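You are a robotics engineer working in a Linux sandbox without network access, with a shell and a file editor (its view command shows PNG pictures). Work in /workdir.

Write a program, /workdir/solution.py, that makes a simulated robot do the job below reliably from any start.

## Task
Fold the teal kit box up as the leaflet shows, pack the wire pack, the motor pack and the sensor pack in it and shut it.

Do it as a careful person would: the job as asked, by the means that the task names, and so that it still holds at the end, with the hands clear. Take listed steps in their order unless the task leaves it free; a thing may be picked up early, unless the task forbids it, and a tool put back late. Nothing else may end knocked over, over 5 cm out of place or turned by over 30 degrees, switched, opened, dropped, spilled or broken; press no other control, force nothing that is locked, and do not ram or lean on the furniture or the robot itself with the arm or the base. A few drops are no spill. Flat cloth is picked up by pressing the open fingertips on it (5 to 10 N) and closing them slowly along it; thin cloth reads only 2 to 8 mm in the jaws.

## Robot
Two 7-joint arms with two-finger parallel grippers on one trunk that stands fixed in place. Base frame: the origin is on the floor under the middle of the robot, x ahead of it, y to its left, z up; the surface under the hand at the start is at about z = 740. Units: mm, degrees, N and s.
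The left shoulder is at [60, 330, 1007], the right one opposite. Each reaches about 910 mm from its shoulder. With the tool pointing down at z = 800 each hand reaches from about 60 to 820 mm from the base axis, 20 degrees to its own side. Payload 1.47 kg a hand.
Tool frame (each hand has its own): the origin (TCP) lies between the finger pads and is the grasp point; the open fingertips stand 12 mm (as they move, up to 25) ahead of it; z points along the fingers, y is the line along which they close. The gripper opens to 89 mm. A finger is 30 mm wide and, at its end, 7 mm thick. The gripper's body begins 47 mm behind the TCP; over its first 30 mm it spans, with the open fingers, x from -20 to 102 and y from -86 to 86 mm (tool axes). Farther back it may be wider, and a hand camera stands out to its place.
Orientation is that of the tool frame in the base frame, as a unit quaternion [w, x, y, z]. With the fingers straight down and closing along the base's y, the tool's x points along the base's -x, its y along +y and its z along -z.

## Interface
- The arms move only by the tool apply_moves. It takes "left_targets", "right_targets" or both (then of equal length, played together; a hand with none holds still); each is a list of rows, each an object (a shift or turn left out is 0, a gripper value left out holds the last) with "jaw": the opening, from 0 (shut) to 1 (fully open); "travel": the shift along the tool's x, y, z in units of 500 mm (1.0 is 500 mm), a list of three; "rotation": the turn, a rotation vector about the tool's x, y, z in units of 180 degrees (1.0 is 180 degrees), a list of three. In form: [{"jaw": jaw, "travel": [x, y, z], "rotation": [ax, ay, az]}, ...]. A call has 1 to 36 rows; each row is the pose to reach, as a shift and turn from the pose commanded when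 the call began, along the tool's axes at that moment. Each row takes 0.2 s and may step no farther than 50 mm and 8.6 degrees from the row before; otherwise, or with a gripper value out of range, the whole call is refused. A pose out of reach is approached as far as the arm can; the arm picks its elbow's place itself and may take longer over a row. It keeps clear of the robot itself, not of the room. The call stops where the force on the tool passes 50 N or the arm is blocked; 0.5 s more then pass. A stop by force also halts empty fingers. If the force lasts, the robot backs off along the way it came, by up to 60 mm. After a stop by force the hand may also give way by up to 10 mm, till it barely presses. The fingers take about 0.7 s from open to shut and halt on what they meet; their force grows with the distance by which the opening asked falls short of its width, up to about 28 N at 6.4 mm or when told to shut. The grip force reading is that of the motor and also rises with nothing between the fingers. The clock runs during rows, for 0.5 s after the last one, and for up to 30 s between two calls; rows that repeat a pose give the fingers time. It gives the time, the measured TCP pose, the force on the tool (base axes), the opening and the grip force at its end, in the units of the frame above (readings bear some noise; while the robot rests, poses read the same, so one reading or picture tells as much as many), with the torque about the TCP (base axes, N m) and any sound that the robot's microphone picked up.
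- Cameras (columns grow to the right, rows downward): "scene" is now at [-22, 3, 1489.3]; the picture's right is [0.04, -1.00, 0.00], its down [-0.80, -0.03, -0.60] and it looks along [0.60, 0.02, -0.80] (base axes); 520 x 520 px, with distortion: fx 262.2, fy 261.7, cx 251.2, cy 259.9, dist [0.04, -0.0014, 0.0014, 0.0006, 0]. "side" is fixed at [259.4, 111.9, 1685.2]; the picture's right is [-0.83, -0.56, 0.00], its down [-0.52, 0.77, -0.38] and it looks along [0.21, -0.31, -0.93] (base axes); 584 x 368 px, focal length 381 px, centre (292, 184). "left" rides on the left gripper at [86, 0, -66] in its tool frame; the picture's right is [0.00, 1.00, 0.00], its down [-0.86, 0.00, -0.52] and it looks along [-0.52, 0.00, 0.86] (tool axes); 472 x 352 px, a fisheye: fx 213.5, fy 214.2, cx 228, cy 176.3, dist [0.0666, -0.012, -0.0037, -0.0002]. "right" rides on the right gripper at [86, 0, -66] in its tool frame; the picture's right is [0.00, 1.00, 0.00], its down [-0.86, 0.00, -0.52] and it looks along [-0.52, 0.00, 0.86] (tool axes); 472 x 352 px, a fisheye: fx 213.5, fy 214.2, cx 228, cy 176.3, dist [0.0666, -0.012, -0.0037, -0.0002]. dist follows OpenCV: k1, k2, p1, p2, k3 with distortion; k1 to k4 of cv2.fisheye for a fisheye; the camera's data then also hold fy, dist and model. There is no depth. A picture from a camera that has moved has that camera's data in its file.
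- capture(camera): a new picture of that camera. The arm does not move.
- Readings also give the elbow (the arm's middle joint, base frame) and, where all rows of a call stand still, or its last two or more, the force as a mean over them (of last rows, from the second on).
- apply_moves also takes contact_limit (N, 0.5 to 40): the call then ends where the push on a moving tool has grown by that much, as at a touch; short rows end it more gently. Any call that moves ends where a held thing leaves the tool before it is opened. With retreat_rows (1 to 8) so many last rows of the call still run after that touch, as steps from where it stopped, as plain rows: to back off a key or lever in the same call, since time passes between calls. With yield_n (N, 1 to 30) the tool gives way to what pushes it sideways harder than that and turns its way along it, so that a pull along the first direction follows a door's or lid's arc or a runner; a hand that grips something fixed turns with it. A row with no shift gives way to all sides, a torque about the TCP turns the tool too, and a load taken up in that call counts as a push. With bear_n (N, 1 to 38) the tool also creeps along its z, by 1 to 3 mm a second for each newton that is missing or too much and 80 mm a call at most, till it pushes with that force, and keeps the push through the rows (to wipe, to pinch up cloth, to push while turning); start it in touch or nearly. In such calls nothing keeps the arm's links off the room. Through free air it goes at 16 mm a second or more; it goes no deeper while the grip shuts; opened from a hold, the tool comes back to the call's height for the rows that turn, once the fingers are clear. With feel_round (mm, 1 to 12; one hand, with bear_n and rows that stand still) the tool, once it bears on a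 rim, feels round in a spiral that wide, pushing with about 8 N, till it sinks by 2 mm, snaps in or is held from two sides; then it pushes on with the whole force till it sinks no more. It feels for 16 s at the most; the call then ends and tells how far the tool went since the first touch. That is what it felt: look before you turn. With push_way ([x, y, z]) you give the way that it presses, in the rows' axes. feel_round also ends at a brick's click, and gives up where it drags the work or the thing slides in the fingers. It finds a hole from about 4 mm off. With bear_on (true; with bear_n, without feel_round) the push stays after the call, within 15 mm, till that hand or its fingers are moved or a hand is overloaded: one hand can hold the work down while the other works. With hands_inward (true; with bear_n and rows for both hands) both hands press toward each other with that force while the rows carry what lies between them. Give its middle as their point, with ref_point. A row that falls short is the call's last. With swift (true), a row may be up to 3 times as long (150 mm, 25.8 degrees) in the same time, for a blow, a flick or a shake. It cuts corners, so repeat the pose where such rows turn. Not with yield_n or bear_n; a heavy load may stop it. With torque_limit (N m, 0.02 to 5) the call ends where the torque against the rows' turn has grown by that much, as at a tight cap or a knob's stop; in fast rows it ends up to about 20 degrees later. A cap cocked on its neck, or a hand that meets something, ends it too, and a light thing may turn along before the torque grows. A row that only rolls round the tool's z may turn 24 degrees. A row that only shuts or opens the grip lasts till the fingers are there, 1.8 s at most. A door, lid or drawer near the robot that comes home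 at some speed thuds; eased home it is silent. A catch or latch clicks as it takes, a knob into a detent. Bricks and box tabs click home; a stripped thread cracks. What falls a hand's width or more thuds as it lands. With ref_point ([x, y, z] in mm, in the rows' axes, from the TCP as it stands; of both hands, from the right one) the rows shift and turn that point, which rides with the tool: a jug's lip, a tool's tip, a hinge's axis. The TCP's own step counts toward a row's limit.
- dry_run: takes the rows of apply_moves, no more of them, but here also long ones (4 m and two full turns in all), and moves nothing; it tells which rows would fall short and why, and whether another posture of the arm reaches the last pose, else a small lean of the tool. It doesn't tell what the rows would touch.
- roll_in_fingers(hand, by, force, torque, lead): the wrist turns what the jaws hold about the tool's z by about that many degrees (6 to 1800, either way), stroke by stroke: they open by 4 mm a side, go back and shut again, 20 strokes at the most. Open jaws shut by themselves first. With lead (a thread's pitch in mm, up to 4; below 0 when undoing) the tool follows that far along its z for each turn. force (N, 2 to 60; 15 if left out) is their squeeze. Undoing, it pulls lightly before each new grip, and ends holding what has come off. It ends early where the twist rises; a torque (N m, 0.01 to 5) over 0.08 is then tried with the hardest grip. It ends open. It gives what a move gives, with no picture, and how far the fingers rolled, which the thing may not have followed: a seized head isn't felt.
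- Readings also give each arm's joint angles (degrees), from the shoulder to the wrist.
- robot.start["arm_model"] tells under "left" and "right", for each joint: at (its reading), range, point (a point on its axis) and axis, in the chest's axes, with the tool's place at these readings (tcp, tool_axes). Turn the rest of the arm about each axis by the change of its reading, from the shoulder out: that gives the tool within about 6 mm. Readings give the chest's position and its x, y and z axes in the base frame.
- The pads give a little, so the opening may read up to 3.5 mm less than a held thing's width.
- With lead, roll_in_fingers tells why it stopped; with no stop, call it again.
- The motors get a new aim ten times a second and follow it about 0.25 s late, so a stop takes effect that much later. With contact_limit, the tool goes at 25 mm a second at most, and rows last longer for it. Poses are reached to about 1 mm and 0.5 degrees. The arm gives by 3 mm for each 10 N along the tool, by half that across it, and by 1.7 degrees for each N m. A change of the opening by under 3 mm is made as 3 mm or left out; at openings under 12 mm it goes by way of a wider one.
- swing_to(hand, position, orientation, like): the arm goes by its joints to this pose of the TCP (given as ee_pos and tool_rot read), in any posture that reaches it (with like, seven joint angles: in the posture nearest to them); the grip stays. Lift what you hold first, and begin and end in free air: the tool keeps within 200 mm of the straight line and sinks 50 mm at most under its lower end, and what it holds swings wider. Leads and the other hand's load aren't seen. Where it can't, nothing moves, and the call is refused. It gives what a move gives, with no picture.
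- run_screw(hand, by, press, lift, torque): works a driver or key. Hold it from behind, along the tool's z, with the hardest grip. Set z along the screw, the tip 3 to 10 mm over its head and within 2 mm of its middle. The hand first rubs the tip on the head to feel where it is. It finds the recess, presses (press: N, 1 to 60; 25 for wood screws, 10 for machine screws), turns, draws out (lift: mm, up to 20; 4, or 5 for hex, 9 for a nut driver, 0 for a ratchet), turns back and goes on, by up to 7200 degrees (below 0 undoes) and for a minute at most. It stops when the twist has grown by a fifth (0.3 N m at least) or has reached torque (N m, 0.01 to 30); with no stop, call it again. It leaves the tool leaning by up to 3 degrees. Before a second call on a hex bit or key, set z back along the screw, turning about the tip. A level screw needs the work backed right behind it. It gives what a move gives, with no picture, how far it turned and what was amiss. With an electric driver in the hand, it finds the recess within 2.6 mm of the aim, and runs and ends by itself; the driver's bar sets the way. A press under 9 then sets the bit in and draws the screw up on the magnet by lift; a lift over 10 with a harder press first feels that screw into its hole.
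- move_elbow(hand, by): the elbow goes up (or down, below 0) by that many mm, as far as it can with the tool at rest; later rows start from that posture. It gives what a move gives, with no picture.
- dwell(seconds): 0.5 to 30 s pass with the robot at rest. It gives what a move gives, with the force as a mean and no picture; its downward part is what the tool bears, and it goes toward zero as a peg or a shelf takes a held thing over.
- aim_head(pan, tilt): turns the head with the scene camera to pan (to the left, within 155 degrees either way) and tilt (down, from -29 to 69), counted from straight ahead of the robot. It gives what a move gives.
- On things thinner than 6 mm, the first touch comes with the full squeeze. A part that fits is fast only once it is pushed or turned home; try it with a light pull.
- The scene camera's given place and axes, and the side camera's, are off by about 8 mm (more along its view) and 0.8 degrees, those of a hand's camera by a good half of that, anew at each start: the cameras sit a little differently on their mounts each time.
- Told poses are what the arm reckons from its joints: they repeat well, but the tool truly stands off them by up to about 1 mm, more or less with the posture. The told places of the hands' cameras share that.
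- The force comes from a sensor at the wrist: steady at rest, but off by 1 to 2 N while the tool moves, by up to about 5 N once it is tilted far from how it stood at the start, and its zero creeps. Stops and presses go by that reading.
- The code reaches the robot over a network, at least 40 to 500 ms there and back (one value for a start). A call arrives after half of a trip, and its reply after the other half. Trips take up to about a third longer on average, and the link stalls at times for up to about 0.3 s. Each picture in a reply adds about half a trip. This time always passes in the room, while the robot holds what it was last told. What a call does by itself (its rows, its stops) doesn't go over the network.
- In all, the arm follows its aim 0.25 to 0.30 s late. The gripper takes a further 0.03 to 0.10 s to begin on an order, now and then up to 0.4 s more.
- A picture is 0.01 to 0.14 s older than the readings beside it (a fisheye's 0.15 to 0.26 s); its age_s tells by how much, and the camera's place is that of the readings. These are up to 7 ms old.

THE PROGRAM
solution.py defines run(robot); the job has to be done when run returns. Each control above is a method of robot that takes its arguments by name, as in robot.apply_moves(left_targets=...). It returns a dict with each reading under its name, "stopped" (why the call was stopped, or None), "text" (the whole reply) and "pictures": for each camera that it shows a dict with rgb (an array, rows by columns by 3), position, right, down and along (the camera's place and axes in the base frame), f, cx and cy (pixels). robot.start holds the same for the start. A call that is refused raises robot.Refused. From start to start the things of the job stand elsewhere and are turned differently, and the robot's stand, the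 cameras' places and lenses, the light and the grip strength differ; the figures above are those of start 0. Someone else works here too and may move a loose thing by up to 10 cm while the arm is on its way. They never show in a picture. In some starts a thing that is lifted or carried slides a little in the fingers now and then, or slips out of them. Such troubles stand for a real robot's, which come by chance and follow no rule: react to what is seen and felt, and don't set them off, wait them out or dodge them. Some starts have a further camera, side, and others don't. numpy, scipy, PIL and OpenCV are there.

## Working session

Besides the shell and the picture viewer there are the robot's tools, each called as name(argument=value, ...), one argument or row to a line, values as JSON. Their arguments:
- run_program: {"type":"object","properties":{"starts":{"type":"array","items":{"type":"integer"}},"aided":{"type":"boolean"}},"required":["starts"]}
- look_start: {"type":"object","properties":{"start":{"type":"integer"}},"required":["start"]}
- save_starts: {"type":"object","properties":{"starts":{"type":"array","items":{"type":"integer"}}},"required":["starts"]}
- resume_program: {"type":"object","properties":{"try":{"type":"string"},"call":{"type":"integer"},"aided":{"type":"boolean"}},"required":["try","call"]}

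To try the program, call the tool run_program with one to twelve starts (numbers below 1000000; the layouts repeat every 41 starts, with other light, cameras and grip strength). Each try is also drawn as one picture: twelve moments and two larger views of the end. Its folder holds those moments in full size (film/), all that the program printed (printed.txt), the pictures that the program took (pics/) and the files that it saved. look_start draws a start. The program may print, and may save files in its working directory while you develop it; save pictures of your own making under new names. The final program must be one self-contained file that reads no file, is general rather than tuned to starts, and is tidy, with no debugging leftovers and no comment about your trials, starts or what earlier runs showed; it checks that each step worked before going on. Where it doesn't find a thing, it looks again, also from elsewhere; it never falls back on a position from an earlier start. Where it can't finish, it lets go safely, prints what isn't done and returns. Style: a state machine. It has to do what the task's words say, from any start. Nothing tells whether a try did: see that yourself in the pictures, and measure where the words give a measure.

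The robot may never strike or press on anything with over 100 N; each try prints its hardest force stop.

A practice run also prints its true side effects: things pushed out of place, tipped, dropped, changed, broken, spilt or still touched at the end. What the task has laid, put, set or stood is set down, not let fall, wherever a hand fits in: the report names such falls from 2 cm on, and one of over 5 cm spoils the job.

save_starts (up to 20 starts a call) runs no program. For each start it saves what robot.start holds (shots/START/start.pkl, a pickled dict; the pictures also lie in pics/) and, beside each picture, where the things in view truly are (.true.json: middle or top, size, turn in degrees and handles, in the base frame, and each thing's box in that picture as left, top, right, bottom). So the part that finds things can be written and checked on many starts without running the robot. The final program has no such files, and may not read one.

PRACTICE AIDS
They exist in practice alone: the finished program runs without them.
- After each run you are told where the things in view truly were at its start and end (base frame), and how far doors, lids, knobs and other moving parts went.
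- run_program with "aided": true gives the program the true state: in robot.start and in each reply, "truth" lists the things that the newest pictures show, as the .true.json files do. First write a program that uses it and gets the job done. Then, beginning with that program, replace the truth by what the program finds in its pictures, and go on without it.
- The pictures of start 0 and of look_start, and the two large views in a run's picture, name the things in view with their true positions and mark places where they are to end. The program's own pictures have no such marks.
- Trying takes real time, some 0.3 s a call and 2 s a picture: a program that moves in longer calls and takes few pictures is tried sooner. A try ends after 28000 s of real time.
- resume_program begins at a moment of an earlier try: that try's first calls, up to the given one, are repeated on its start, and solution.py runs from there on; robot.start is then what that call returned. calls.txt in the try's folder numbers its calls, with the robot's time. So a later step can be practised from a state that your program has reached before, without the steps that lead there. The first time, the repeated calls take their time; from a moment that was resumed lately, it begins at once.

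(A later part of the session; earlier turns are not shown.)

```bash
cd /workdir && cat src/c_sight.py
```

```text
# ---------------------------------------------------------------- sight

class Camera:
    """A picture's camera; 'fix' shifts (mm) and turns (degrees) it on its mount."""

    def __init__(self, picture, fix):
        axes = np.array([picture[k] for k in ("right", "down", "along")], float)
        self.picture, self.eye = picture, picture["position"] + fix[:3] @ axes
        self.axes = Rotation.from_rotvec(np.radians(fix[3:])).as_matrix() @ axes

    def project(self, points):
        c = self.picture
        x, y, z = np.moveaxis((points - self.eye) @ self.axes.T, -1, 0)
        k = c.get("dist", np.zeros(5))
        if c.get("model") == "fisheye":
            r = np.hypot(x, y) + 1e-9
            t = np.arctan2(r, z)
            bent = t * np.polyval([k[3], k[2], k[1], k[0], 1], t * t)
            u, v, lost = x / r * bent, y / r * bent, t > 1.05
        else:
            u, v = x / np.maximum(z, 1), y / np.maximum(z, 1)
            r2 = u * u + v * v
            g, lost = np.polyval([k[4], k[1], k[0], 1], r2), r2 > 4
            u, v = (u * g + 2 * k[2] * u * v + k[3] * (r2 + 2 * u * u),
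                    v * g + k[2] * (r2 + 2 * v * v) + 2 * k[3] * u * v)
        return np.stack([c["cx"] + c["f"] * u, c["cy"] + c.get("fy", c["f"]) * v], -1), lost


class View:
    """One picture, balanced to neutral greys; 'hand' is the pose of the hand that carries the camera."""

    def __init__(self, name, picture, fixes, hand=None):
        self.name, self.picture, self.fixes, self.hand = name, picture, fixes, hand
        rgb = np.asarray(picture["rgb"], np.float32)
        pale = rgb.min(2)
        grey = np.median(rgb[(pale >= np.percentile(pale, 70)) & (rgb.max(2) < 250)], 0)
        self.rgb = rgb * (180 / grey).astype(np.float32)
        r, g, b = np.moveaxis(cv2.GaussianBlur(self.rgb, (0, 0), 0.5), 2, 0)
        self.green = g - r
        self.tint = np.where((b < 1.35 * g + 4) & (b > 0.6 * g - 4), self.green / (g + 10), 0)
        self.colours = {"box": self.tint > 0.3,
                        "wire pack": (g - b > 0.25 * g + 8) & (g - b > 1.6 * (r - g)) & (r > g - 5),
                        "motor pack": (r - g > 0.2 * r + 10) & (np.abs(g - b) < 0.35 * (r - g)),
                        "sensor pack": (b - g > 0.15 * b + 8) & (b - g > 0.7 * (g - r))}

    @property
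    def camera(self):
        return Camera(self.picture, self.fixes[self.name])

    def pixels(self, points):
        """Where points show, and whether they do: within the picture and not behind the hand itself."""
        camera = self.camera
        uv, lost = camera.project(points)
        seen = ~lost & (uv > 3).all(-1) & (uv < np.array(self.rgb.shape[1::-1]) - 4).all(-1)
        if self.hand is not None:
            eye, ways = (camera.eye - self.hand.p) @ self.hand.R, (points - camera.eye) @ self.hand.R
            half, tip = self.hand.opening / 2, tip_reach(self.hand.opening)
            for x in (17, 0, -17):
                share = (x - eye[0]) / np.minimum(ways[..., 0], -1e-6)
                y, z = np.abs(eye[1] + ways[..., 1] * share), eye[2] + ways[..., 2] * share
                solid = (y < half + np.interp(z, [-45, -25, 10], [70, 30, 18])) & ((y > half - 6) | (z < -15))
                seen &= ~(solid & (share < 1) & (z < tip + 9))
        return uv, seen

    def flatten(self, image, chart):
        """The image as it lies on the chart's plane, and where that plane is seen."""
        uv, seen = self.pixels(chart.points)
        uv = uv.astype(np.float32)
        return cv2.remap(image.astype(np.float32), uv[..., 0], uv[..., 1], cv2.INTER_LINEAR), seen

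    def edges(self, box, reach):
        """Looks across the box's rim for the end of the teal, up to 'reach' pixels from where it should be."""
        eye = self.camera.eye
        points, normals, faces = box.rim(eye)
        uv, seen = self.pixels(points)
        along = self.pixels(points + np.cross(normals, faces))[0] - uv
        along /= np.linalg.norm(along, axis=1)[:, None] + 1e-9
        across = along[:, ::-1] * [1, -1]
        scale = ((self.pixels(points + normals)[0] - uv) * across).sum(1)
        across *= np.sign(scale)[:, None]
        shares = box.crossings(eye, points - normals * 2)
        shares[np.arange(len(points)), RIM_OWNER] = np.inf
        beyond = points + normals * (3 / np.maximum(np.abs(scale), 0.1))[:, None]
        skyline = np.isinf(box.crossings(eye, beyond).min(1))
        cut_shows = RIM_CUT & (((eye - points) * normals).sum(1) > 0.5 * np.linalg.norm(eye - points, axis=1))
        due = np.flatnonzero(seen & (shares.min(1) > 0.99) & (np.abs(scale) > 0.08) & (skyline | cut_shows))

        steps = np.arange(-reach - 3, reach + 3.1, 0.5)
        line = uv[due, None] + across[due, None] * steps[:, None]
        green, tint = (sum(map_coordinates(image, (line + along[due, None] * d).T[::-1], order=1, mode="nearest")
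                           for d in (-1, 0, 1)).T / 3 for image in (self.green, self.tint))
        drop = np.maximum(green[:, :-2] - green[:, 2:], 0)
        rows, mid = np.arange(len(due)), np.arange(6, len(steps) - 6)
        before = np.maximum(tint[:, mid - 3], tint[:, mid - 5])
        after = np.minimum(tint[:, mid + 1], np.minimum(tint[:, mid + 3], tint[:, mid + 5]))
        peak = (drop[:, mid - 1] >= drop[:, mid - 2]) & (drop[:, mid - 1] >= drop[:, mid])
        merit = np.where(peak & (before > 0.3) & (after < 0.65 * before),
                         drop[:, mid - 1] * (1 - 0.5 * (steps[mid] / reach) ** 2), 0)
        best = mid[merit.argmax(1)] if len(due) else mid[:0]
        window = best[:, None] + np.arange(-2, 3)
        weights = drop[rows[:, None], window - 1] + 1e-6
        shift = (weights * steps[window]).sum(1) / weights.sum(1)
        found = merit.max(1) > 4
        return Edges(due, found, uv[due] + across[due] * shift[:, None], across[due], skyline[due])


class Edges:
    """The rim points that a view should show, and those of them that were found in it."""

    def __init__(self, due, found, pixels, across, skyline):
        self.due, self.which, self.pixels, self.across = due, due[found], pixels[found], across[found]
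        self.trust = np.where(skyline[found], 1.0, 0.4) * np.where(RIM_CUT[self.which], 1.0, 0.5)

    def misses(self, box, camera):
        uv = camera.project(box.rim(camera.eye, self.which)[0])[0]
        return ((uv - self.pixels) * self.across).sum(1)


class Chart:
    """A grid on a level plane: rows run along the frame's x, columns along its y."""

    def __init__(self, frame, xs, ys, step, height=0.0):
        self.frame, self.step, self.corner = frame, step, vec(xs[0], ys[0])
        x, y = np.meshgrid(np.arange(*xs, step), np.arange(*ys, step), indexing="ij")
        self.places = np.stack([x, y, np.full(x.shape, height)], -1)
        self.points = frame.world(self.places)

    def paint(self, outlines, margin=0.0):
        """The cells that outlines (in the base frame) cover, grown by the margin."""
        image = np.zeros(self.points.shape[:2], np.uint8)
        for outline in outlines:
            cells = (self.frame.local(outline)[:, :2] - self.corner)[:, ::-1] / self.step
            cv2.fillPoly(image, [np.round(cells * 16).astype(np.int32)], 1, shift=4)
        return self.clearance(image > 0) <= margin

    def read(self, image, points):
        cells = (self.frame.local(points)[:, :2] - self.corner) / self.step
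        return map_coordinates(image, cells.T, order=1, mode="nearest")

    def clearance(self, taken):
        return np.minimum(cv2.distanceTransform((~taken).astype(np.uint8), cv2.DIST_L2, 5), 999) * self.step


def cast(eye, points, z):
    """Where the sight lines through the points meet the level z."""
    return eye + (points - eye) * ((z - eye[2]) / (points[:, 2] - eye[2]))[:, None]


def fit_box(views, box, creases=(), calibrate=False, reaches=(10, 5, 2.5, 2), slack=(60, 60, 20)):
    """Fits the box's place, the named creases and, if asked, the cameras' mounts to the views."""
    cameras = sorted({view.name for view in views}) if calibrate else []
    fixes, n = views[0].fixes, 3 + len(creases)
    state = np.concatenate([box.frame.o[:2], [box.frame.yaw], [box.angles[c] for c in creases]]
                           + [fixes[c] for c in cameras])
    prior = np.concatenate([state[:n], np.zeros(6 * len(cameras))])
    spread = np.concatenate([slack, [12] * len(creases)] + [[4, 4, 6, 0.5, 0.5, 0.5]] * len(cameras))

    def unpack(x):
        for i, c in enumerate(cameras):
            fixes[c] = x[n + 6 * i:n + 6 * i + 6].copy()
        return Box(Frame(x[0], x[1], box.frame.o[2], x[2]), {**box.angles, **dict(zip(creases, x[3:]))})

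    def misses(x):
        trial = unpack(x)
        return np.concatenate([e.misses(trial, view.camera) for e, view in zip(edges, views)])

    for reach in reaches:
        edges = [view.edges(unpack(state), reach) for view in views]
        trust = np.concatenate([e.trust for e in edges])
        miss = misses(state)
        slopes = np.stack([(misses(state + d) - miss) / 0.01 for d in np.eye(len(state)) * 0.01], 1)
        step = np.zeros(len(state))
        for width in (1.0, 0.5, 0.25, 0.25):
            weights = trust / (1 + ((miss + slopes @ step) / (width * reach)) ** 2)
            step = -np.linalg.solve(slopes.T * weights @ slopes + np.diag(1 / spread ** 2),
                                    slopes.T @ (weights * miss) + (state - prior) / spread ** 2)
        state = state + step
    return unpack(state)


def support(view, box, panels=PANELS, reach=2):
    """How many points of those panels' rim the view should show, and how many of them it does."""
    edges, wanted = view.edges(box, reach), [i for i, name in enumerate(PANELS) if name in panels]
    return np.isin(RIM_OWNER[edges.due], wanted).sum(), np.isin(RIM_OWNER[edges.which], wanted).sum()


def agreement(views, box, panels=PANELS):
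    due, found = np.sum([support(view, box, panels) for view in views], 0)
    return found / (due + 2)


def scan_crease(views, box, name, angles):
    """The box with that crease at the angle which the views bear out best."""
    def merit(trial):
        due, found = np.sum([support(view, trial, reach=3) for view in views], 0)
        return 1.5 * found - 0.5 * due - 0.02 * abs(trial.angles[name] - box.angles[name])
    return max((box.folded({name: float(a)}) for a in angles), key=merit)


def search_box(view, box, turns):
    """Searches the whole table top for the box's shape, tried at the given turns from its last heading."""
    z, step = box.frame.o[2], 5.0
    chart = Chart(Frame(0, 0, z, 0), (-200, 1250), (-1000, 850), step)
    teal, seen = view.flatten(view.colours["box"], chart)
    scene = np.where(seen, teal - 0.4, 0).astype(np.float32)
    stencil = Chart(Frame(*box.frame.o, 0), (-340, 341), (-340, 341), step)
    best = -np.inf, box
    for yaw in box.frame.yaw + np.asarray(turns):
        shadows = [cast(view.camera.eye, o, z) for o in Box(Frame(*box.frame.o, yaw), box.angles).outlines()]
        shape = 2.0 * stencil.paint(shadows) - stencil.paint(shadows, 15)
        _, merit, _, (column, row) = cv2.minMaxLoc(cv2.matchTemplate(scene, shape.astype(np.float32), cv2.TM_CCORR))
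        if merit > best[0]:
            x, y = chart.corner - stencil.corner + vec(row, column) * step
            best = merit, Box(Frame(x, y, z, yaw), box.angles)
    return best[1]


def find_pack(view, name, near, radius):
    """The pack's frame, and by how much the outline of its colour misfits; None where it doesn't show."""
    length, width, height = PACKS[name]
    step = max(1.0, radius / 200)
    chart = Chart(Frame(*near, 0), (-radius, radius), (-radius, radius), step, height)
    colour, seen = view.flatten(view.colours[name], chart)
    size = int(8 / step) | 1
    mask = cv2.morphologyEx(((colour > 0.5) & seen).astype(np.uint8), cv2.MORPH_CLOSE, np.ones((size, size), np.uint8))
    count, labels, stats, _ = cv2.connectedComponentsWithStats(mask)
    ways = np.stack([cosd(np.arange(0, 360, 10)), sind(np.arange(0, 360, 10))])
    eye, open_view, best = view.camera.eye, chart.clearance(~seen) > 3 * step, None
    for i in range(1, count):
        if not 0.3 < stats[i, cv2.CC_STAT_AREA] * step ** 2 / (length * width) < 3:
            continue
        cells = chart.points[labels == i][:, :2]
        extent, cut_off = (cells @ ways).max(0), ~open_view[labels == i][(cells @ ways).argmax(0)]

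        def misfit(x):
            foot = pack_rim(name, Frame(x[0], x[1], near[2], x[2]))
            excess = (np.vstack([foot, cast(eye, foot, near[2] + height)])[:, :2] @ ways).max(0) + x[3] - extent
            return np.append(np.where(cut_off & (excess > 0), 0.05 * excess, excess), x[3])

        for yaw in (0, 60, 120):
            result = least_squares(misfit, [*cells.mean(0), yaw, 0], max_nfev=15)
            error = np.sqrt(np.mean(result.fun ** 2)) + 0.3 * abs(result.x[3]) + 8 * cut_off.mean()
            if best is None or error < best[1]:
                best = Frame(result.x[0], result.x[1], near[2], result.x[2]), error
    return best
```

```bash
cd /workdir && sed -n 1,290p src/f_job.py
```

```text
# ---------------------------------------------------------------- the job

class Job:
    """The states of the job. Each does one step, looks at what came of it and names the state to follow."""

    def __init__(self, robot):
        self.robot, self.arms = robot, Arms(robot)
        self.fixes = {name: np.zeros(6) for name in ("scene", *HANDS)}
        self.box, self.table = Box(Frame(400, 0, 740, 0)), None
        self.packs, self.packed, self.bends = {}, [], {}

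    # ------------------------------------------------------------ looking

    def view(self, name):
        picture = self.robot.capture(camera=name)["pictures"][name]
        return View(name, picture, self.fixes, self.arms.pose(name) if name in HANDS else None)

    def lookout(self, hand, height=180):
        frame = Frame(*self.box.frame.world((0, -30, 0)), wrap(2 * self.box.frame.yaw) / 2)
        pose = frame.pose((0, 120 * HANDS[hand], height), DOWN, EX, 40)
        return pose.shifted(self.arms.into_reach(hand, pose.p))

    def look(self, scanned=(), creases=()):
        """Measures the box with both hands' cameras; the 'scanned' creases may stand at any angle."""
        self.arms.travel({hand: self.lookout(hand) for hand in HANDS})
        views = [self.view(hand) for hand in HANDS]
        box = fit_box(views, self.box)
        for name in scanned:
            box = scan_crease(views, box, name, range(0, 121, 6))
        box = fit_box(views, box, [*scanned, *creases], reaches=(5, 3, 2))
        need(agreement(views, box) > 0.55, "the box isn't where it was")
        self.box = box
        return views

    def glance(self, hand):
        """Makes sure from where the hand is that the box has stayed put."""
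        views = [self.view(hand)]
        box = fit_box(views, self.box, reaches=(6, 3, 2), slack=(3, 3, 1))
        need(agreement(views, box) > 0.4 and norm(box.frame.o - self.box.frame.o) < 8, "the box has moved")
        self.box = box

    def overview(self):
        """The table as the head sees it, with the hands drawn aside."""
        z = self.box.frame.o[2]
        self.arms.travel({hand: Frame(400, 260 * side, z, 0).pose((0, 0, 330), DOWN, EX, 40)
                          for hand, side in HANDS.items()})
        return self.view("scene")

    def spot_packs(self, views):
        """Notes where the loose packs are, by the view that shows each of them best."""
        for name in PACKS:
            if name not in self.packed:
                sightings = [find_pack(view, name, self.packs.get(name, self.box.frame).o, radius)
                             for view in views for radius in ([150] if name in self.packs else [600])]
                sightings = [s for s in sightings if s and s[1] < 9]
                if sightings:
                    self.packs[name] = min(sightings, key=lambda s: s[1])[0]

    # ------------------------------------------------------------ moving things

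    def easiest(self, choices):
        """Of pairs of a hand and its poses, the one that is easiest to reach."""
        def effort(choice):
            hand, poses = choice
            headings = np.unwrap([heading(q.R[:, 0]) for q in poses], period=360)
            return (max(self.arms.strain(hand, q.p, h) for q, h in zip(poses, headings))
                    + 0.03 * np.abs(headings).max() + 0.01 * norm(poses[0].p - self.arms.shoulders[hand]))
        return min(choices, key=effort)

    def route(self, goal):
        """The box's way to the goal, drawn back from the leaflet where it turns."""
        now, pivot = self.box.frame, vec(0, -50, 0)
        change, frames = wrap(goal.yaw - now.yaw), []
        for t in np.linspace(0, 1, 5 + int(abs(change) / 7)):
            yaw = now.yaw + change * t
            o = now.world(pivot) * (1 - t) + goal.world(pivot) * t - turn(UP, yaw) @ pivot
            corners = np.concatenate(Box(Frame(*o, yaw), self.box.angles).outlines())
            back = max(0, 8 - self.table.headroom(corners).min()) if 0 < t < 1 else 0
            frames.append(Frame(*o - self.table.frame.way(EX) * back, yaw))
        return frames

    def settle(self, station):
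        """Slides the box to where the hands can work on it, and puts aside the packs that are in the way."""
        for _ in range(6):
            goal = station.best(self.table, self.arms, self.box.frame)
            route = self.route(goal)
            needed = [goal.world(station.room)] + [o for f in route for o in Box(f, self.box.angles).outlines()]
            free = self.table.chart.clearance(self.table.chart.paint(needed))
            blocking = [name for name, frame in self.packs.items() if name not in self.packed
                        and self.table.chart.read(free, pack_rim(name, frame)).min() < 8]
            if blocking:
                self.put_aside(blocking, free)
            elif goal is self.box.frame:
                return
            else:
                self.slide(route)
            self.spot_packs(self.look())
        raise Setback("the box can't be brought to its place")

    def slide(self, route):
        """Slides the box by a standing side wall; while there is none, drags it under the fingertips."""
        walls = [sx for side, sx in SIDES.items() if self.box.angles[f"{side} side"] > 70]
        if walls:
            hand, poses = self.easiest([(hand, [f.pose((87.5 * sx, 0, 30), DOWN, EY * way, CARD) for f in route])
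                                        for hand in HANDS for sx in walls for way in (1, -1)])
            self.arms.travel({hand: poses[0].opened(30).shifted(UP * 70), other(hand): self.aside(other(hand))})
            self.glance(hand)
            need(not self.arms.move(hand, poses[0].opened(30), step=25, contact_limit=5), "a finger landed on the wall")
            self.arms.move(hand, poses[0].opened(0), rest=3)
            need(1 < self.arms.pose(hand).opening < 6, "the grip on the wall failed")
            self.box = Box(route[-1], self.box.angles)
            self.arms.move(hand, *[q.opened(0).shifted(UP * 0.5) for q in poses], poses[-1].opened(0), step=15, rest=1)
            self.arms.move(hand, poses[-1].opened(30), rest=2)
        else:
            spot = Frame(*route[0].o, 0).pose((0, 0, CARD), DOWN, EX, 0)
            hand, _ = self.easiest([(hand, [spot]) for hand in HANDS])
            self.arms.travel({hand: spot.shifted(UP * 70), other(hand): self.aside(other(hand))})
            self.arms.press(hand, spot, 14)
            way = route[-1].o - route[0].o
            stroke = unit(way) * min(1.5 * norm(way) + 4, 100)
            self.box = Box(Frame(*route[0].o + stroke * 0.6, route[0].yaw), self.box.angles)
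            self.arms.move(hand, self.arms.told[hand].shifted(stroke), step=5, rest=1)
        self.arms.lift_off(hand, 80)

    def aside(self, hand):
        return Frame(400, 330 * HANDS[hand], self.box.frame.o[2], 0).pose((0, 0, 260), DOWN, EX, 40)

    def grips(self, name, frame, lengthwise):
        """The ways to grip a pack that lies at the frame, each with the room that the hand has there."""
        length, width, _ = PACKS[name]
        span = length if lengthwise else width
        others = [pack_rim(n, f) for n, f in self.packs.items() if n != name and n not in self.packed]
        walls = [o for o in self.box.outlines() if o[:, 2].max() > frame.o[2] + 8]
        free = self.table.chart.clearance(self.table.chart.paint(others + walls))
        for way in (1, -1):
            q = frame.pose((0, 0, GRIP_HEIGHT), DOWN, (EY if lengthwise else EX) * way, span)
            fingers = [q.tip + q.R @ vec(x, side * (span / 2 + 20), 0) for x in (-15, 0, 15) for side in (-1, 1)]
            body = q.p + vec((112, -30, -55), (112, 30, -55), (0, -88, -70), (0, 88, -70)) @ q.R.T
            room = min(self.table.chart.read(free, np.array(fingers)).min() - 2,
                       self.table.headroom(np.vstack([body, fingers])).min())
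            yield room, q

    def best_grip(self, name, choices):
        """The hand and pose that suit best, and whether there is room for them."""
        def drawback(choice):
            hand, room, q = choice
            yaw = heading(q.R[:, 0])
            return 10 * max(0, 8 - room) + self.arms.strain(hand, q.p, yaw) + 0.05 * abs(yaw + 20 * HANDS[hand])

        hand, room, q = min(((hand, *grip) for hand in HANDS for lengthwise in choices
                             for grip in self.grips(name, self.packs[name], lengthwise)), key=drawback)
        return hand, q, room > 0

    def pick(self, name, choices):
        """Takes the pack, found anew from close above it; returns the hand and its grip on the pack."""
        for _ in range(4):
            hand, q, roomy = self.best_grip(name, choices)
            need(roomy, f"there is no room to grip the {name}")
            hover = q.opened(min(OPEN, q.opening + 24)).shifted(UP * 90)
            if norm(self.arms.told[hand].p - hover.p) > 10 or len(self.arms.told[hand].towards(hover, 10, 10)) > 1:
                self.arms.travel({hand: hover, other(hand): self.aside(other(hand))})
                seen = find_pack(self.view(hand), name, self.packs[name].o, 170)
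                need(seen and seen[1] < 5, f"the {name} isn't where it was")
                self.packs[name] = seen[0]
                continue
            need(not self.arms.move(hand, hover.shifted(DOWN * 55), q.opened(hover.opening), step=25, contact_limit=5),
                 f"a finger landed on the {name}")
            self.arms.move(hand, q.opened(q.opening - 6), rest=4)
            need(self.holding(hand, q), f"the grip on the {name} failed")
            return hand, q
        raise Setback(f"the {name} can't be sighted")

    def holding(self, hand, grip):
        return -4.5 < self.arms.pose(hand).opening - grip.opening < 3

    def carry(self, name, hand, grip, target, height):
        """Takes the held pack over to the target pose and sets it down there by touch."""
        tight = target.opened(grip.opening - 6)
        self.arms.move(hand, self.arms.told[hand].shifted(UP * height), step=20, carrying=True)
        self.arms.travel({hand: tight.shifted(UP * (height + grip.p[2] - target.p[2]))}, carrying=True)
        need(self.holding(hand, grip), f"the {name} slipped out")
        self.arms.move(hand, tight.shifted(DOWN * 4), step=8, carrying=True, contact_limit=4)
        landed = self.arms.pose(hand)
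        if landed.p[2] > target.p[2] + 12:
            self.arms.move(hand, tight.shifted(UP * height), step=20, carrying=True)
            raise Setback(f"the {name} met something on its way down")
        self.arms.move(hand, landed.opened(grip.opening + 8), rest=2)
        self.arms.lift_off(hand, 90)

    def put_aside(self, names, free):
        """Moves the first of these packs that can be gripped to the nearest place that is out of the way."""
        choices = {name: (False, True) if PACKS[name][0] < 70 else (False,) for name in names}
        name = max(names, key=lambda n: self.best_grip(n, choices[n])[2])
        chart, (length, width, _) = self.table.chart, PACKS[name]
        others = [pack_rim(n, f) for n, f in self.packs.items() if n != name and n not in self.packed]
        hand, grip = self.pick(name, choices[name])
        reach = np.hypot(length, width) / 2
        margin = np.min([free - reach - 15, chart.clearance(chart.paint(others)) - reach - 28,
                         self.table.footing(chart.points) - reach - 5,
                         self.table.headroom(chart.points) - reach - 55], 0)
        effort = (20 * np.maximum(0, -margin) + 5 * self.arms.strain(hand, chart.points, 0)
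                  + 0.2 * np.linalg.norm(chart.points - self.packs[name].o, axis=-1))
        place = Frame(*chart.points[np.unravel_index(effort.argmin(), effort.shape)], self.table.frame.yaw)
        target = place.pose((0, 0, GRIP_HEIGHT), DOWN, EX, grip.opening)
        self.carry(name, hand, grip, target, 62 if self.box.angles["near side"] else 32)
        self.packs[name] = Frame(*place.o, place.yaw + (90 if grip.opening > width else 0))

    # ------------------------------------------------------------ folding

    def fold_up(self, name, aim, holder, spot, camera, stage, wait=10):
        """Folds a panel up while the other hand holds the card down, further each time that it falls short."""
        worker, angle = other(holder), self.box.angles[name]
        at, out, length = FOLDS[name]
        end = 12 + aim / 0.64
        if name in self.bends and angle > 40:
            end = self.bends[name] + (aim - angle) / 0.64
        self.arms.travel({holder: spot.shifted(UP * 80), worker: stage})
        self.arms.press(holder, spot, 38)
        self.arms.travel({worker: Crease(self.box.frame, at, out, camera, length).pad(length + 6, 100, 45, 6)})
        self.glance(worker)
        crease = Crease(self.box.frame, at, out, camera, length)
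        if angle < 28:
            crease.pry(self.arms, worker, 72)
        else:
            self.arms.move(worker, crease.pad(length + 6, 100, 0, 12))
        self.bends[name] = min(end, 157)
        crease.overbend(self.arms, worker, max(26, angle - 10), self.bends[name], wait)
        self.box = self.box.folded({name: aim})
        self.arms.move(worker, stage.opened(0))
        self.arms.lift_off(holder, 100)

    def fold_across(self, name, aim, hold):
        """Folds a side or a wing with whichever hand reaches it better; the cameras point apart."""
        (x, y, _), frame = FOLDS[name][0], self.box.frame
        hold = -np.sign(x) * hold
        worker = min(either_hand(x * 2, hold, y),
                     key=lambda way: self.arms.effort(way, frame.o, frame.yaw) + (way[0][0] == "left"))[0][0]
        camera = EY * HANDS[worker] * np.sign(cosd(frame.yaw))
        stage = frame.pose(vec(np.sign(x) * 60, y, 130) + camera * 170, DOWN, camera, 45)
        self.fold_up(name, aim, other(worker), frame.pose((hold, y, CARD), DOWN, -camera, 0), camera, stage)

    def twist_ear(self, hand, side, end):
        """Straddles the ear with the fingers and swings it round its upright crease."""
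        sx, sy, name = SIDES[side], ENDS[end], f"{side} {end} ear"
        start = self.box.angles[name] if self.box.angles[name] > 20 else 0

        def at(angle, z=36, opening=7):
            way = vec(-sx * sind(angle), sy * cosd(angle), 0)
            return self.box.frame.pose(vec(87 * sx, 68 * sy, z) + way * 42, DOWN, -sx * way, opening)

        self.arms.travel({hand: at(start, 100, 40)})
        self.glance(hand)
        around = at(start, 36, 40).shifted(self.box.frame.way(EX * sx * 4))
        need(not self.arms.move(hand, around, step=25, contact_limit=5), f"a finger landed on the {name}")
        self.arms.move(hand, at(start), rest=2)
        self.arms.move(hand, *map(at, np.linspace(start, 152, 12)[1:]), step=15)
        self.arms.wait(2)
        self.arms.move(hand, at(130), at(110), at(85), at(78, 36, 20), at(78, 100, 20), step=20)
        self.box = self.box.folded({name: 82})

    def hold_floor(self):
        """The right hand holds the floor down, leaning clear of the left hand's work on the front."""
        spot = self.box.frame.pose((0, -40, CARD + 7 * sind(20)), leaning(-EY, 20), EX, 0)
        self.arms.travel({"right": spot.shifted(UP * 90), "left": self.box.frame.pose((0, 160, 130), DOWN, EX, 45)})
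        self.arms.press("right", spot, 36)
        self.glance("left")

    # ------------------------------------------------------------ states

    def survey(self):
        z = self.box.frame.o[2]
        self.arms.travel({hand: q.shifted(UP * max(0, z + 340 - q.p[2])) for hand, q in self.arms.told.items()})
        for hand, side in HANDS.items():
            self.arms.swing(hand, Frame(400, 260 * side, z, 0).pose((0, 0, 330), DOWN, EX, self.arms.told[hand].opening))
        for pan, tilt in ((-10, 56), (-30, 50), (15, 60)):
            self.arms.take(self.robot.aim_head(pan=pan, tilt=tilt))
            self.scene = self.overview()
            box = fit_box([self.scene], search_box(self.scene, self.box, range(0, 360, 5)), reaches=(5, 3, 2))
            if agreement([self.scene], box) > 0.55:
                self.box = box
                return "calibrate"
        raise Setback("the flat box doesn't show")

    def calibrate(self):
        """Feels for the table's height, then finds how the cameras sit by looking at the blank from all round."""
        views, frame = [self.scene], self.box.frame
        middle = Frame(*frame.world((0, -30, 0)), 0)
        toucher, _ = self.easiest([(hand, [middle.pose((0, 0, 0), DOWN, EX, 0)]) for hand in HANDS])
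        for hand in (toucher, other(toucher)):
            place = Frame(*middle.o + self.arms.into_reach(hand, middle.o),
```

```bash
cd /workdir && sed -n 290,540p src/f_job.py
```

```text
            place = Frame(*middle.o + self.arms.into_reach(hand, middle.o),
                          heading(middle.o - self.arms.shoulders[hand]) / 2)
            for yaw, height in ((0, 200), (-85, 130), (85, 130)):
                self.arms.travel({hand: place.pose((0, 0, height), DOWN, turn(UP, yaw) @ EX, OPEN),
                                  other(hand): self.aside(other(hand))})
                views.append(self.view(hand))
            if hand == toucher:
                self.arms.travel({hand: middle.pose((0, 0, 45), DOWN, EX, 0)})
                need(self.arms.move(hand, middle.pose((0, 0, -30), DOWN, EX, 0), step=4, contact_limit=4),
                     "the table isn't felt")
                frame = Frame(*frame.o[:2], self.arms.pose(hand).tip[2] - CARD, frame.yaw)
                self.arms.lift_off(hand, 150)
        box = search_box(views[1], Box(frame), range(-4, 5, 2))
        box = fit_box(views[1:], box, calibrate=True, reaches=(12, 8, 5, 3))
        box = fit_box(views, box, calibrate=True, reaches=(8, 5, 3, 2, 2))
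        need(all(agreement([view], box) > 0.5 for view in views), "the views of the blank disagree")
        self.box, self.table = box, Table(self.scene, box)
        self.spot_packs([self.scene])
        self.spot_packs(views[1::3])
        return "fold_sides"

    def fold_sides(self):
        todo = [name for name in ("near side", "far side") if self.box.angles[name] < 82]
        if not todo:
            return "turn_ears"
        frame = self.box.frame
        name = min(todo, key=lambda n: FIRST_SIDE[n].cost(self.table, self.arms, frame.o, frame.yaw))
        self.settle(WALLS if len(todo) == 1 else FIRST_SIDE[name])
        self.fold_across(name, 87, 62)
        self.spot_packs(self.look([name]))
        return "fold_sides"

    def turn_ears(self):
        for end, worker, spot in (("back", "right", (45, 128, CARD)), ("front", "left", (0, -190, CARD))):
            todo = [side for side in SIDES if self.box.angles[f"{side} {end} ear"] < 65]
            if todo:
                self.settle(WALLS)
                spot = self.box.frame.pose(spot, DOWN, EX, 75)
                self.arms.travel({other(worker): spot.shifted(UP * 90), worker: self.lookout(worker)})
                self.arms.press(other(worker), spot, 25)
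                for side in todo:
                    self.twist_ear(worker, side, end)
                self.arms.lift_off(other(worker), 100)
                self.spot_packs(self.look([f"{side} {end} ear" for side in todo], ["near side", "far side"]))
                return "turn_ears"
        return "roll_front"

    def roll_front(self):
        """Breaks the wall top's crease while the front lies flat, so that it will hook over the ears."""
        if self.box.angles["wall top"] > 60:
            return "lock_front"
        self.settle(WALLS)
        self.hold_floor()
        if self.box.angles["wall top"] < 28:
            Crease(self.box.frame, (0, 124.5, 0), EY, EX, 54).pry(self.arms, "left", 80, push=10, wait=2)
        Crease(self.box.frame, (0, 124.5, 2), EY, EX, 52).overbend(self.arms, "left", 24, 158, 6, (0, 0), 12)
        self.box = self.box.folded({"wall top": 84, "inner wall": 4})
        self.arms.lift_off("right", 100)
        self.look(["wall top"], ["front wall"])
        return "roll_front"

    def lock_front(self):
        """Raises the front wall and pinches the inner wall down over the ears until its tabs click in."""
        arms = self.arms
        self.hold_floor()
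        crease = Crease(self.box.frame, (0, 71.5, 0), EY, EX, 59)
        crease.pry(arms, "left", 55, push=9, opening=85, tilt=20)
        arms.move("left", crease.pad(62, 10, 85, 35), rest=1)
        arms.resync("left")
        arms.move("left", *[crease.pad(*crease.face(a, 42), 85, 35) for a in np.linspace(18, 94, 11)], step=6, rest=2)

        def vee(inner, front, rho):
            r, z = crease.face(front, rho)
            dr = r - (51 * cosd(front) - 7 + 32 * cosd(inner) + 1.5 * sind(inner))
            dz = 1.5 + 51 * sind(front) + 32 * sind(inner) - 1.5 * cosd(inner) - z
            return crease.pad(r, z, np.hypot(dr, dz), heading((dr, dz)))

        def pinch(tilt, opening, depth=31):
            return crease.pad(1.5 - depth * sind(tilt), 53 - depth * cosd(tilt), opening, tilt)

        for rows in (((165, 94, 42), (178, 93, 41)), ((188, 92, 38), (198, 92, 35)),
                     ((208, 91, 31), (218, 90, 27)), ((228, 90, 23), (240, 90, 19))):
            arms.move("left", *[vee(*row) for row in rows], step=8)
        arms.heard = ""
        arms.move("left", pinch(-4, 34, 27), pinch(-13, 31, 29), step=5)
        for _ in range(5):
            arms.move("left", pinch(-13, 27), rest=1)
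            for tilt, opening in ((-11, 23), (-9, 20), (-7, 17), (-5, 14), (-3, 11)):
                arms.move("left", pinch(tilt, opening).opened(0), rest=1)
            if arms.pose("left").opening < 13:
                break
        arms.move("left", pinch(-8, 14).opened(0), rest=1)
        arms.move("left", crease.pad(21.5, 22, 50, 0), rest=2)
        arms.lift_off("left", 90)
        arms.lift_off("right", 100)
        self.box = self.box.folded(LOCKED)
        self.spot_packs(self.look(["front wall"]))
        need(self.box.angles["front wall"] > 80, "the inner wall's tabs didn't catch")
        return "pack"

    def pack(self):
        todo = [name for name in PACKS if name not in self.packed]
        if not todo:
            return "fold_wings"
        name = todo[0]
        x, lengthwise = BERTHS[name]
        need(name in self.packs, f"the {name} doesn't show")
        if not self.best_grip(name, [lengthwise])[2]:
            free = self.table.chart.clearance(self.table.chart.paint(self.box.outlines()))
            self.put_aside(sorted(todo, key=lambda n: norm(self.packs[n].o - self.packs[name].o))[:2], free - 30)
            return "pack"
        hand, grip = self.pick(name, [lengthwise])
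        target = self.box.frame.pose((x, 0, CARD + GRIP_HEIGHT), DOWN, EX if lengthwise else -EY * HANDS[hand], grip.opening)
        self.carry(name, hand, grip, target, 64)
        self.packs[name] = Frame(*self.box.frame.world((x, 0, CARD)), self.box.frame.yaw + 90)
        self.packed.append(name)
        self.spot_packs(self.look())
        return "pack"

    def fold_wings(self):
        todo = [name for name in ("near wing", "far wing") if self.box.angles[name] < 85]
        if not todo:
            return "fold_flap"
        self.settle(WINGS)
        self.fold_across(todo[0], 90, 58)
        self.look(todo[:1])
        return "fold_wings"

    def fold_flap(self):
        if self.box.angles["flap"] > 50:
            return "raise_lid"
        self.settle(WINGS)
        frame = self.box.frame
        self.fold_up("flap", 64, "left", frame.pose((0, -145, CARD + 7 * sind(15)), leaning(EY, 15), EX, 0), EX,
                     frame.pose((0, -330, 130), DOWN, EX, 45), wait=5)
        self.look(["flap"])
        return "fold_flap"

    def raise_lid(self):
        """Breaks the back wall's crease by lifting the lid at a wing, with the tray held down by its rim."""
        self.settle(LID)
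        arms, frame = self.arms, self.box.frame

        def at(angle, opening, back=0):
            fingers = leaning(EY, angle - 38)
            return frame.pose(lid_point(angle, 0, 68, 16) - EX * 82 - fingers * back, fingers, EY, 3).opened(opening)

        rim = frame.pose((86.5, 56 - 15 * cosd(50), 52 + 15 * sind(50)), leaning(EY, 50), -EY, 0)
        arms.travel({"left": rim.shifted(UP * 40), "right": at(0, 24, 50).shifted(UP * 50)})
        arms.press("left", rim, 22)
        arms.move("right", at(0, 24, 50), at(0, 24), step=25)
        arms.move("right", at(0, 0), rest=3)
        need(1.5 < arms.pose("right").opening < 6, "the grip on the wing failed")
        arms.move("right", *[at(a, 0) for a in (5, 10, 20, 30, 40, 50, 60, 75)], step=12)
        arms.wait(3)
        arms.move("right", *[at(a, 0) for a in (63, 50, 38)], step=15)
        arms.move("right", at(38, 24), rest=2)
        arms.move("right", at(38, 24, 70))
        self.box = self.box.folded({"back wall": 30})
        return "shut_lid"

    def shut_lid(self):
        """Pushes the lid over, clamps it to the back wall, tucks the flap in and presses the lid home."""
        arms, frame = self.arms, self.box.frame

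        def push(back, lid, tilt, rho=105):
            slant = abs(sind(back + lid + tilt))
            return frame.pose(lid_point(back, lid, rho, -CARD / 2 - 7 * slant), leaning(-EY, tilt), EX, 0)

        def clamp(lid, gap=0.5):
            p, q = lid_point(90, lid, 60, -CARD / 2), vec(0, -73 - gap, 29)
            return frame.pose((p + q) / 2, leaning(-EY, heading((p - q)[1:])), EX, norm(p - q))

        def tuck(lid, flap, rho, tilt, gap=0):
            off = CARD / 2 + gap
            p = lid_point(90, lid, 133 + rho * cosd(flap) + off * sind(flap), rho * sind(flap) - off * cosd(flap))
            return frame.pose(p + (EY * cosd(tilt) - UP * sind(tilt)) * 7, leaning(EY, tilt), EX, 0)

        arms.travel({"right": frame.pose((-40, -200, 200), DOWN, EX, 0)})
        arms.travel({"right": frame.pose((0, -270, 160), leaning(-EY, 55), EX, 0)})
        arms.move("right", push(26, 0, 62, 165), push(28, 0, 62))
        arms.move("right", *[push(*row) for row in ((38, 3, 62), (50, 10, 58), (70, 12, 54), (90, 14, 54),
                                                    (90, 30, 54, 85), (90, 45, 54, 65))], step=12)
        arms.move("right", clamp(46, 5), clamp(48), step=8, rest=2)
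        arms.lift_off("left", 12)
        arms.move("left", arms.told["left"].shifted(frame.way((0, 90, 30))))
        arms.move("right", clamp(56), clamp(64), step=8, rest=1)
        arms.travel({"left": frame.pose((0, 150, 130), leaning(EY, 40), EX, 0)})
        self.box = self.box.folded({"back wall": 90, "lid": 61})
        self.glance("left")
        frame = self.box.frame
        arms.move("left", tuck(64, 60, 32, 40, 12))
        arms.move("left", *[tuck(64, *row) for row in ((60, 32, 40), (75, 31, 38), (90, 30, 35), (102, 28, 30),
                                                       (112, 27, 25))], step=4, rest=1)
        for lid, flap, rho in ((68, 111, 25), (72, 109, 23), (77, 105, 20)):
            arms.play({"left": arms.path("left", [tuck(lid, flap, rho, 25)], 4),
                       "right": arms.path("right", [clamp(lid)], 2)})
        arms.move("left", *[arms.told["left"].shifted(frame.way(d)) for d in ((0, 30, 10), (0, 90, 50))], step=15)
        arms.move("right", *map(clamp, (82, 87, 92, 94)), step=2, rest=1)
        arms.wait(8)
        arms.move("right", clamp(85, 8), step=5)
        arms.move("right", arms.told["right"].shifted(frame.way((0, -50, 100))))
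        self.box = self.box.folded({"lid": 90, "flap": 90})
        return "check"

    def check(self):
        self.arms.wait(10)
        self.look(["lid"], ["back wall"])
        need(self.box.angles["lid"] + self.box.angles["back wall"] > 172, "the lid isn't shut")
        return "done"

    def recover(self):
        """Lets go, lifts both hands clear and finds the box and the packs anew."""
        for hand in HANDS:
            here = self.arms.pose(hand)
            if here.opening > max(1.5, self.arms.told[hand].opening + 1):
                self.arms.move(hand, here.opened(min(OPEN, here.opening + 15)), rest=3)
            self.arms.lift_off(hand, max(5, self.box.frame.o[2] + 150 - here.tip[2]))
        if self.table:
            scene = self.overview()
            self.box = fit_box([scene], search_box(scene, self.box, range(0, 360, 5)), reaches=(5, 3, 2))
            self.packs = {name: frame for name, frame in self.packs.items() if name in self.packed}
            self.spot_packs([scene])
            self.spot_packs(self.look())


def run(robot):
    job, state, setbacks = Job(robot), "survey", 0
    while state != "done":
        try:
            state = getattr(job, state)()
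        except (Setback, robot.Refused) as trouble:
            setbacks += 1
            print(f"{state}: {trouble}")
            try:
                job.recover()
            except (Setback, robot.Refused) as more:
                print(f"recover: {more}")
            if setbacks > 2:
                print(f"Not done: stopped at {state}.")
                return
    print("The box is folded, packed and shut.")
```

```bash
cd /workdir && cat src/z_debug.py src/t_sight.py build.py L
```

```text
# ================================================================ debug only
import pickle, time, traceback
DBG = {'calls': 0, 'truth': {}, 'job': None, 'n': 0}
def log(*a):
    with open('log.txt', 'a') as f: print(*a, file=f)
def fv(v): return '(' + ' '.join('%.0f' % x for x in v) + ')'
def fv1(v): return '(' + ' '.join('%.1f' % x for x in v) + ')'
SH = {n: ''.join(w[0] for w in n.split()).upper() for n in PANELS}; SH.update({'flap': 'FLAP', 'lid': 'LID', 'far wing': 'FWG', 'near wing': 'NWG'})
def tname(n): return 'teal kit box ' + n.replace('near', 'right').replace('far', 'left').replace('wing', 'lid wing').replace('flap', 'lid flap')
def true_box():
    T = DBG['now']
    if 'teal kit box' not in T: return None
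    b = T['teal kit box']; yaw = b['yaw'] - 180
    P = [(0, 0)]; Q = [b['centre'][:2]]
    for n, p in (('front wall', (0, 71.5)), ('back wall', (0, -71.5)), ('left side', (86.5, 0)), ('right side', (-86.5, 0))):
        t = T.get('teal kit box ' + n)
        if t: P.append(p); Q.append(t['pivot'][:2])
    P = np.array(P, float); Q = np.array(Q, float)
    if len(P) >= 3:
        a = P - P.mean(0); c = Q - Q.mean(0); y2 = np.degrees(np.arctan2((a[:, 0] * c[:, 1] - a[:, 1] * c[:, 0]).sum(), (a * c).sum()))
        yaw = yaw + np.clip(wrap(y2 - yaw), -0.5, 0.5)
    o = Q.mean(0) - turn(UP, yaw)[:2, :2] @ P.mean(0)
    return Frame(o[0], o[1], 740, yaw)
def tang(n):
    t = DBG['truth'].get(tname(n)); return None if t is None else t['now']
def err(frame):
    B = true_box()
    return '' if B is None else 'err%s' % fv1([*B.local(frame.o)[:2], wrap(frame.yaw - B.yaw)])
class Spy:
    def __init__(self, robot):
        self.r, self.start, self.Refused = robot, robot.start, robot.Refused; self.eat(robot.start)
    def eat(self, d):
        if 'truth' in d:
            DBG['now'] = {t['name']: t for t in d['truth']}; DBG['truth'].update(DBG['now'])
        DBG.setdefault('now', {})
        if 'time' in d: DBG['t'] = d['time']
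    def __getattr__(self, name):
        def call(**kw):
            try: d = getattr(self.r, name)(**kw)
            except self.Refused as e:
                log('   REFUSED', name, str(e)[:200]); raise
            DBG['calls'] += 1; self.eat(d)
            for l in d['text'].split('\n'):
                if any(w in l for w in ('heard', 'reach', 'stopped', 'slid')) and 'held thing' not in l and 'as much as' not in l: log('   ! #%d' % DBG['calls'], l[:190])
            if name == 'apply_moves' and DBG.get('trace'):
                J = DBG['job']; s = ''
                B = true_box() or J.box.frame
                for h in HANDS:
                    if h + '_targets' in kw:
                        w, x, y, z = d[h + '_tool_rot']; q = Pose(d[h + '_ee_pos'], Rotation.from_quat([x, y, z, w]).as_matrix(), d[h + '_opening'])
                        s += ' %s%s F%s o%.0f' % (h[0].upper(), fv(B.local(q.tip)), fv(np.array(d[h + '_wrist_force']) @ B.M), q.opening)
                tb = DBG['now'].get('teal kit box')
                tl = '' if not tb else (' T%d' % tb['tilt'] if tb['tilt'] else '') + ' b' + fv([*J.box.frame.local(B.o)[:2], wrap(B.yaw - J.box.frame.yaw)])
                with open('trace.txt', 'a') as f: print('#%d %s%s |' % (DBG['calls'], DBG['state'], s) + tl, ' '.join('%s=%.0f' % (SH[n], DBG['now'][tname(n)]['now']) for n in PANELS if tname(n) in DBG['now'] and abs(DBG['now'][tname(n)]['now']) >= 1), file=f)
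            return d
        return call
def wrapm(name, after):
    f = getattr(Job, name)
    def g(self, *a, **k):
        r = f(self, *a, **k); after(self, r, *a, **k); return r
    setattr(Job, name, g)
def a_view(J, v, name):
    DBG['n'] += 1; DBG['last'] = (DBG.get('last', []) + [v])[-2:]
    pickle.dump(dict(name=name, picture=v.picture, hand=v.hand and (v.hand.p, v.hand.R, v.hand.opening), fixes={k: x.copy() for k, x in J.fixes.items()}, truth=dict(DBG['truth']), now=DBG['now'],
                     box=(*J.box.frame.o, J.box.frame.yaw), angles=J.box.angles, state=DBG['state']), open('v%04d.pkl' % DBG['calls'], 'wb'))
def a_look(J, views, scanned=(), creases=(), **k):
    log('  look #%d' % DBG['calls'], fv([*J.box.frame.o[:2], J.box.frame.yaw]), err(J.box.frame), 'ag%.2f' % agreement(views, J.box),
        ' '.join('%s=%.0f/%s' % (SH[n], J.box.angles[n], tang(n)) for n in [*scanned, *creases]))
def a_glance(J, r, hand, *a, **k): log('  glance #%d' % DBG['calls'], err(J.box.frame), 'ag%.2f' % agreement(DBG['last'][-1:], J.box))
def a_pick(J, r, name, *a):
    t = DBG['truth'].get(name); f = J.packs[name]
    log('  pick #%d' % DBG['calls'], name, r[0], fv(f.o[:2]), t and 'err' + fv1([*(f.o[:2] - t['centre'][:2]), (f.yaw - t['yaw'] + 90) % 180 - 90]), 'o%.1f' % J.arms.pose(r[0]).opening)
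def a_slide(J, r, route): log('  slide', fv([*route[0].o[:2], route[0].yaw]), '->', fv([*route[-1].o[:2], route[-1].yaw]), err(route[-1]))
def a_cal(J, r): log('  cal z%.1f' % J.box.frame.o[2], err(J.box.frame), 'table', fv([*J.table.frame.o[:2], J.table.frame.yaw]), fv(J.table.leaflet), list(J.packs).__len__())
for n_, f_ in (('view', a_view), ('look', a_look), ('glance', a_glance), ('pick', a_pick), ('slide', a_slide), ('calibrate', a_cal)): wrapm(n_, f_)
def F4(f): return (*map(float, f.o), float(f.yaw))
def dump(J):
    return dict(fixes={k: v.tolist() for k, v in J.fixes.items()}, box=F4(J.box.frame), angles={k: float(v) for k, v in J.box.angles.items()},
                table=J.table and (F4(J.table.frame), tuple(map(float, J.table.leaflet))), packs={k: F4(f) for k, f in J.packs.items()},
                told={h: (q.p.tolist(), q.R.tolist(), float(q.opening)) for h, q in J.arms.told.items()},
                rest={k: v for k, v in J.__dict__.items() if isinstance(v, (list, int, float, str, dict)) and k not in ('fixes', 'packs')})
def restore(J, s):
    J.fixes.update({k: np.array(v) for k, v in s['fixes'].items()}); J.box = Box(Frame(*s['box']), s['angles'])
    if s['table']:
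        J.table = Table.__new__(Table); J.table.frame = Frame(*s['table'][0]); J.table.leaflet = s['table'][1]; J.table.chart = Chart(J.table.frame, (-260, 560), (-1000, 260), 4.0)
    J.packs = {k: Frame(*f) for k, f in s['packs'].items()}; J.__dict__.update(s['rest'])
    J.arms.told = {h: Pose(p, np.array(R), o) for h, (p, R, o) in s['told'].items()}
class Halt(Exception): pass
STATES_ = [n for n in 'survey calibrate fold_sides turn_ears roll_front lock_front pack fold_wings fold_flap raise_lid shut_lid check recover'.split() + EXTRA if hasattr(Job, n)]
def wraps(name):
    f = getattr(Job, name)
    def g(self, *a):
        if RESUME and not DBG.get('resumed'):
            DBG['resumed'] = 1; restore(self, RESUME['job']); DBG['calls'] = RESUME['calls']; return RESUME['state']
        if name in STOP: raise Halt()
        DBG['job'] = self; DBG['state'] = name
        with open('states.txt', 'a') as o: print(repr(dict(calls=DBG['calls'], state=name, job=dump(self))).replace('np.float64', ''), file=o)
        c = DBG['calls']; t = DBG['t']
        if name != DBG.get('prev'): log('%s #%d %.0fs' % (name, c, t))
        DBG['prev'] = name
        try: return f(self, *a)
        except Setback as e:
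            log('  SETBACK #%d' % DBG['calls'], str(e)[:150]); raise
    setattr(Job, name, g)
for n_ in STATES_: wraps(n_)
real_run = run
def run(robot):
    DBG['trace'] = True
    t0 = time.process_time()
    try: real_run(Spy(robot))
    except Halt: pass
    except Exception:
        log(traceback.format_exc()[-900:])
    log('END %.0fs cpu %.0fs' % (DBG['t'], time.process_time() - t0), ' '.join('%s=%s' % (SH[n], tang(n)) for n in PANELS if tang(n)).replace('.0', ''))
import sys,pickle,json,time,glob
src=''.join(open('/workdir/src/'+f).read() for f in ('a_base.py','b_model.py','c_sight.py','d_room.py','e_arms.py'))
exec(src)
from PIL import Image
np.set_printoptions(precision=2,suppress=True,linewidth=200)
def truth(s):
    T={}
    for f in glob.glob('/workdir/shots/%d/pics/*.true.json'%s):
        d=json.load(open(f))
        for t in (d if isinstance(d,list) else d.get('things',d)): T[t['name']]=t
    return T
def draw(view,box,k=2,reach=2):
    im=cv2.resize(np.asarray(view.picture['rgb']),None,fx=k,fy=k,interpolation=cv2.INTER_CUBIC)
    e=view.edges(box,reach); uv=view.camera.project(box.rim(view.camera.eye)[0])[0]
    for i in e.due: cv2.circle(im,tuple(np.round((uv[i]+0.5)*k-0.5).astype(int)),1,(255,255,0) if i in e.which else (255,0,0),-1)
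    return im

def true_box(T):
    b=T['teal kit box']; yaw=b['yaw']-180
    P=[(0,0)];Q=[b['centre'][:2]]
    for n,p in (('front wall',(0,71.5)),('back wall',(0,-71.5)),('left side',(86.5,0)),('right side',(-86.5,0))):
        t=T.get('teal kit box '+n)
        if t: P.append(p); Q.append(t['pivot'][:2])
    P=np.array(P,float);Q=np.array(Q,float)
    if len(P)>=3:
        a=P-P.mean(0);c=Q-Q.mean(0); y2=np.degrees(np.arctan2((a[:,0]*c[:,1]-a[:,1]*c[:,0]).sum(),(a*c).sum()))
        yaw=yaw+np.clip(wrap(y2-yaw),-0.5,0.5)
    o=Q.mean(0)-turn(UP,yaw)[:2,:2]@P.mean(0)
    B=Box(Frame(o[0],o[1],740,yaw))
    for n in PANELS:
        m='teal kit box '+n.replace('near','right').replace('far','left').replace('wing','lid wing').replace('flap','lid flap')
        if m in T: B.angles[n]=float(T[m]['now'])
    return B
def load(path,fx=None):
    p=pickle.load(open(path,'rb')); r=p.get('reply'); fx=fx if fx is not None else {c:np.zeros(6) for c in ('left','right','scene')}
    name,hand='scene',None
    if p.get('model')=='fisheye':
        R=np.array([p['right'],p['down'],p['along']]).T@np.array([[0,1,0],[-0.857,0,-0.515],[-0.515,0,0.857]])
        name=p.get('name','left'); hand=Pose(p['position']-R@vec(86,0,-66),R,p.get('opening',50))
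    return View(name,p,fx,hand),{t['name']:t for t in p.get('truth') or []}
def sheet(ims,path,cols=3):
    h=max(i.shape[0] for i in ims); w=max(i.shape[1] for i in ims)
    ims=[np.pad(i,((0,h-i.shape[0]),(0,w-i.shape[1]),(0,0))) for i in ims]
    while len(ims)%cols: ims.append(ims[0]*0)
    Image.fromarray(np.vstack([np.hstack(ims[i:i+cols]) for i in range(0,len(ims),cols)])).save(path)
def lv(path):
    d=pickle.load(open(path,'rb')); v=View(d['name'],d['picture'],d['fixes'],d['hand'] and Pose(*d['hand']))
    return v,Box(Frame(*d['box']),d['angles']),d
#!/usr/bin/env python3
"""build.py [final] [stop=a,b] [resume=runs/0NN_startS:call] [patch=file]"""
import sys,glob
A=dict(a.split('=',1) if '=' in a else (a,'') for a in sys.argv[1:])
parts=sorted(glob.glob('/workdir/src/[a-h]_*.py'))
s='\n\n\n'.join(open(p).read().strip('\n') for p in parts)+'\n'
if 'final' not in A:
    res=None
    if 'resume' in A:
        d,c=A['resume'].split(':')
        res=[x for x in map(eval,open('/workdir/'+d+'/states.txt')) if x['calls']==int(c)][-1]
        if 'state' in A: res['state']=A['state']
    if 'patch' in A: s+='\n'+open(A['patch']).read()
    s+='\nRESUME=%r\nSTOP=%r\nEXTRA=%r\n'%(res,A.get('stop','').split(','),[])+open('/workdir/src/z_debug.py').read()
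open('/workdir/solution.py','w').write(s); compile(s,'s','exec'); print(len(s.split('\n')),'lines')
#!/bin/bash
n=${2:-$(ls /workdir/runs | tail -1 | cut -c1-3)}; for d in /workdir/runs/${n}_*; do echo "== $d" | sed 's,/workdir/runs/,,'; tail -${1:-100} $d/log.txt; done
```

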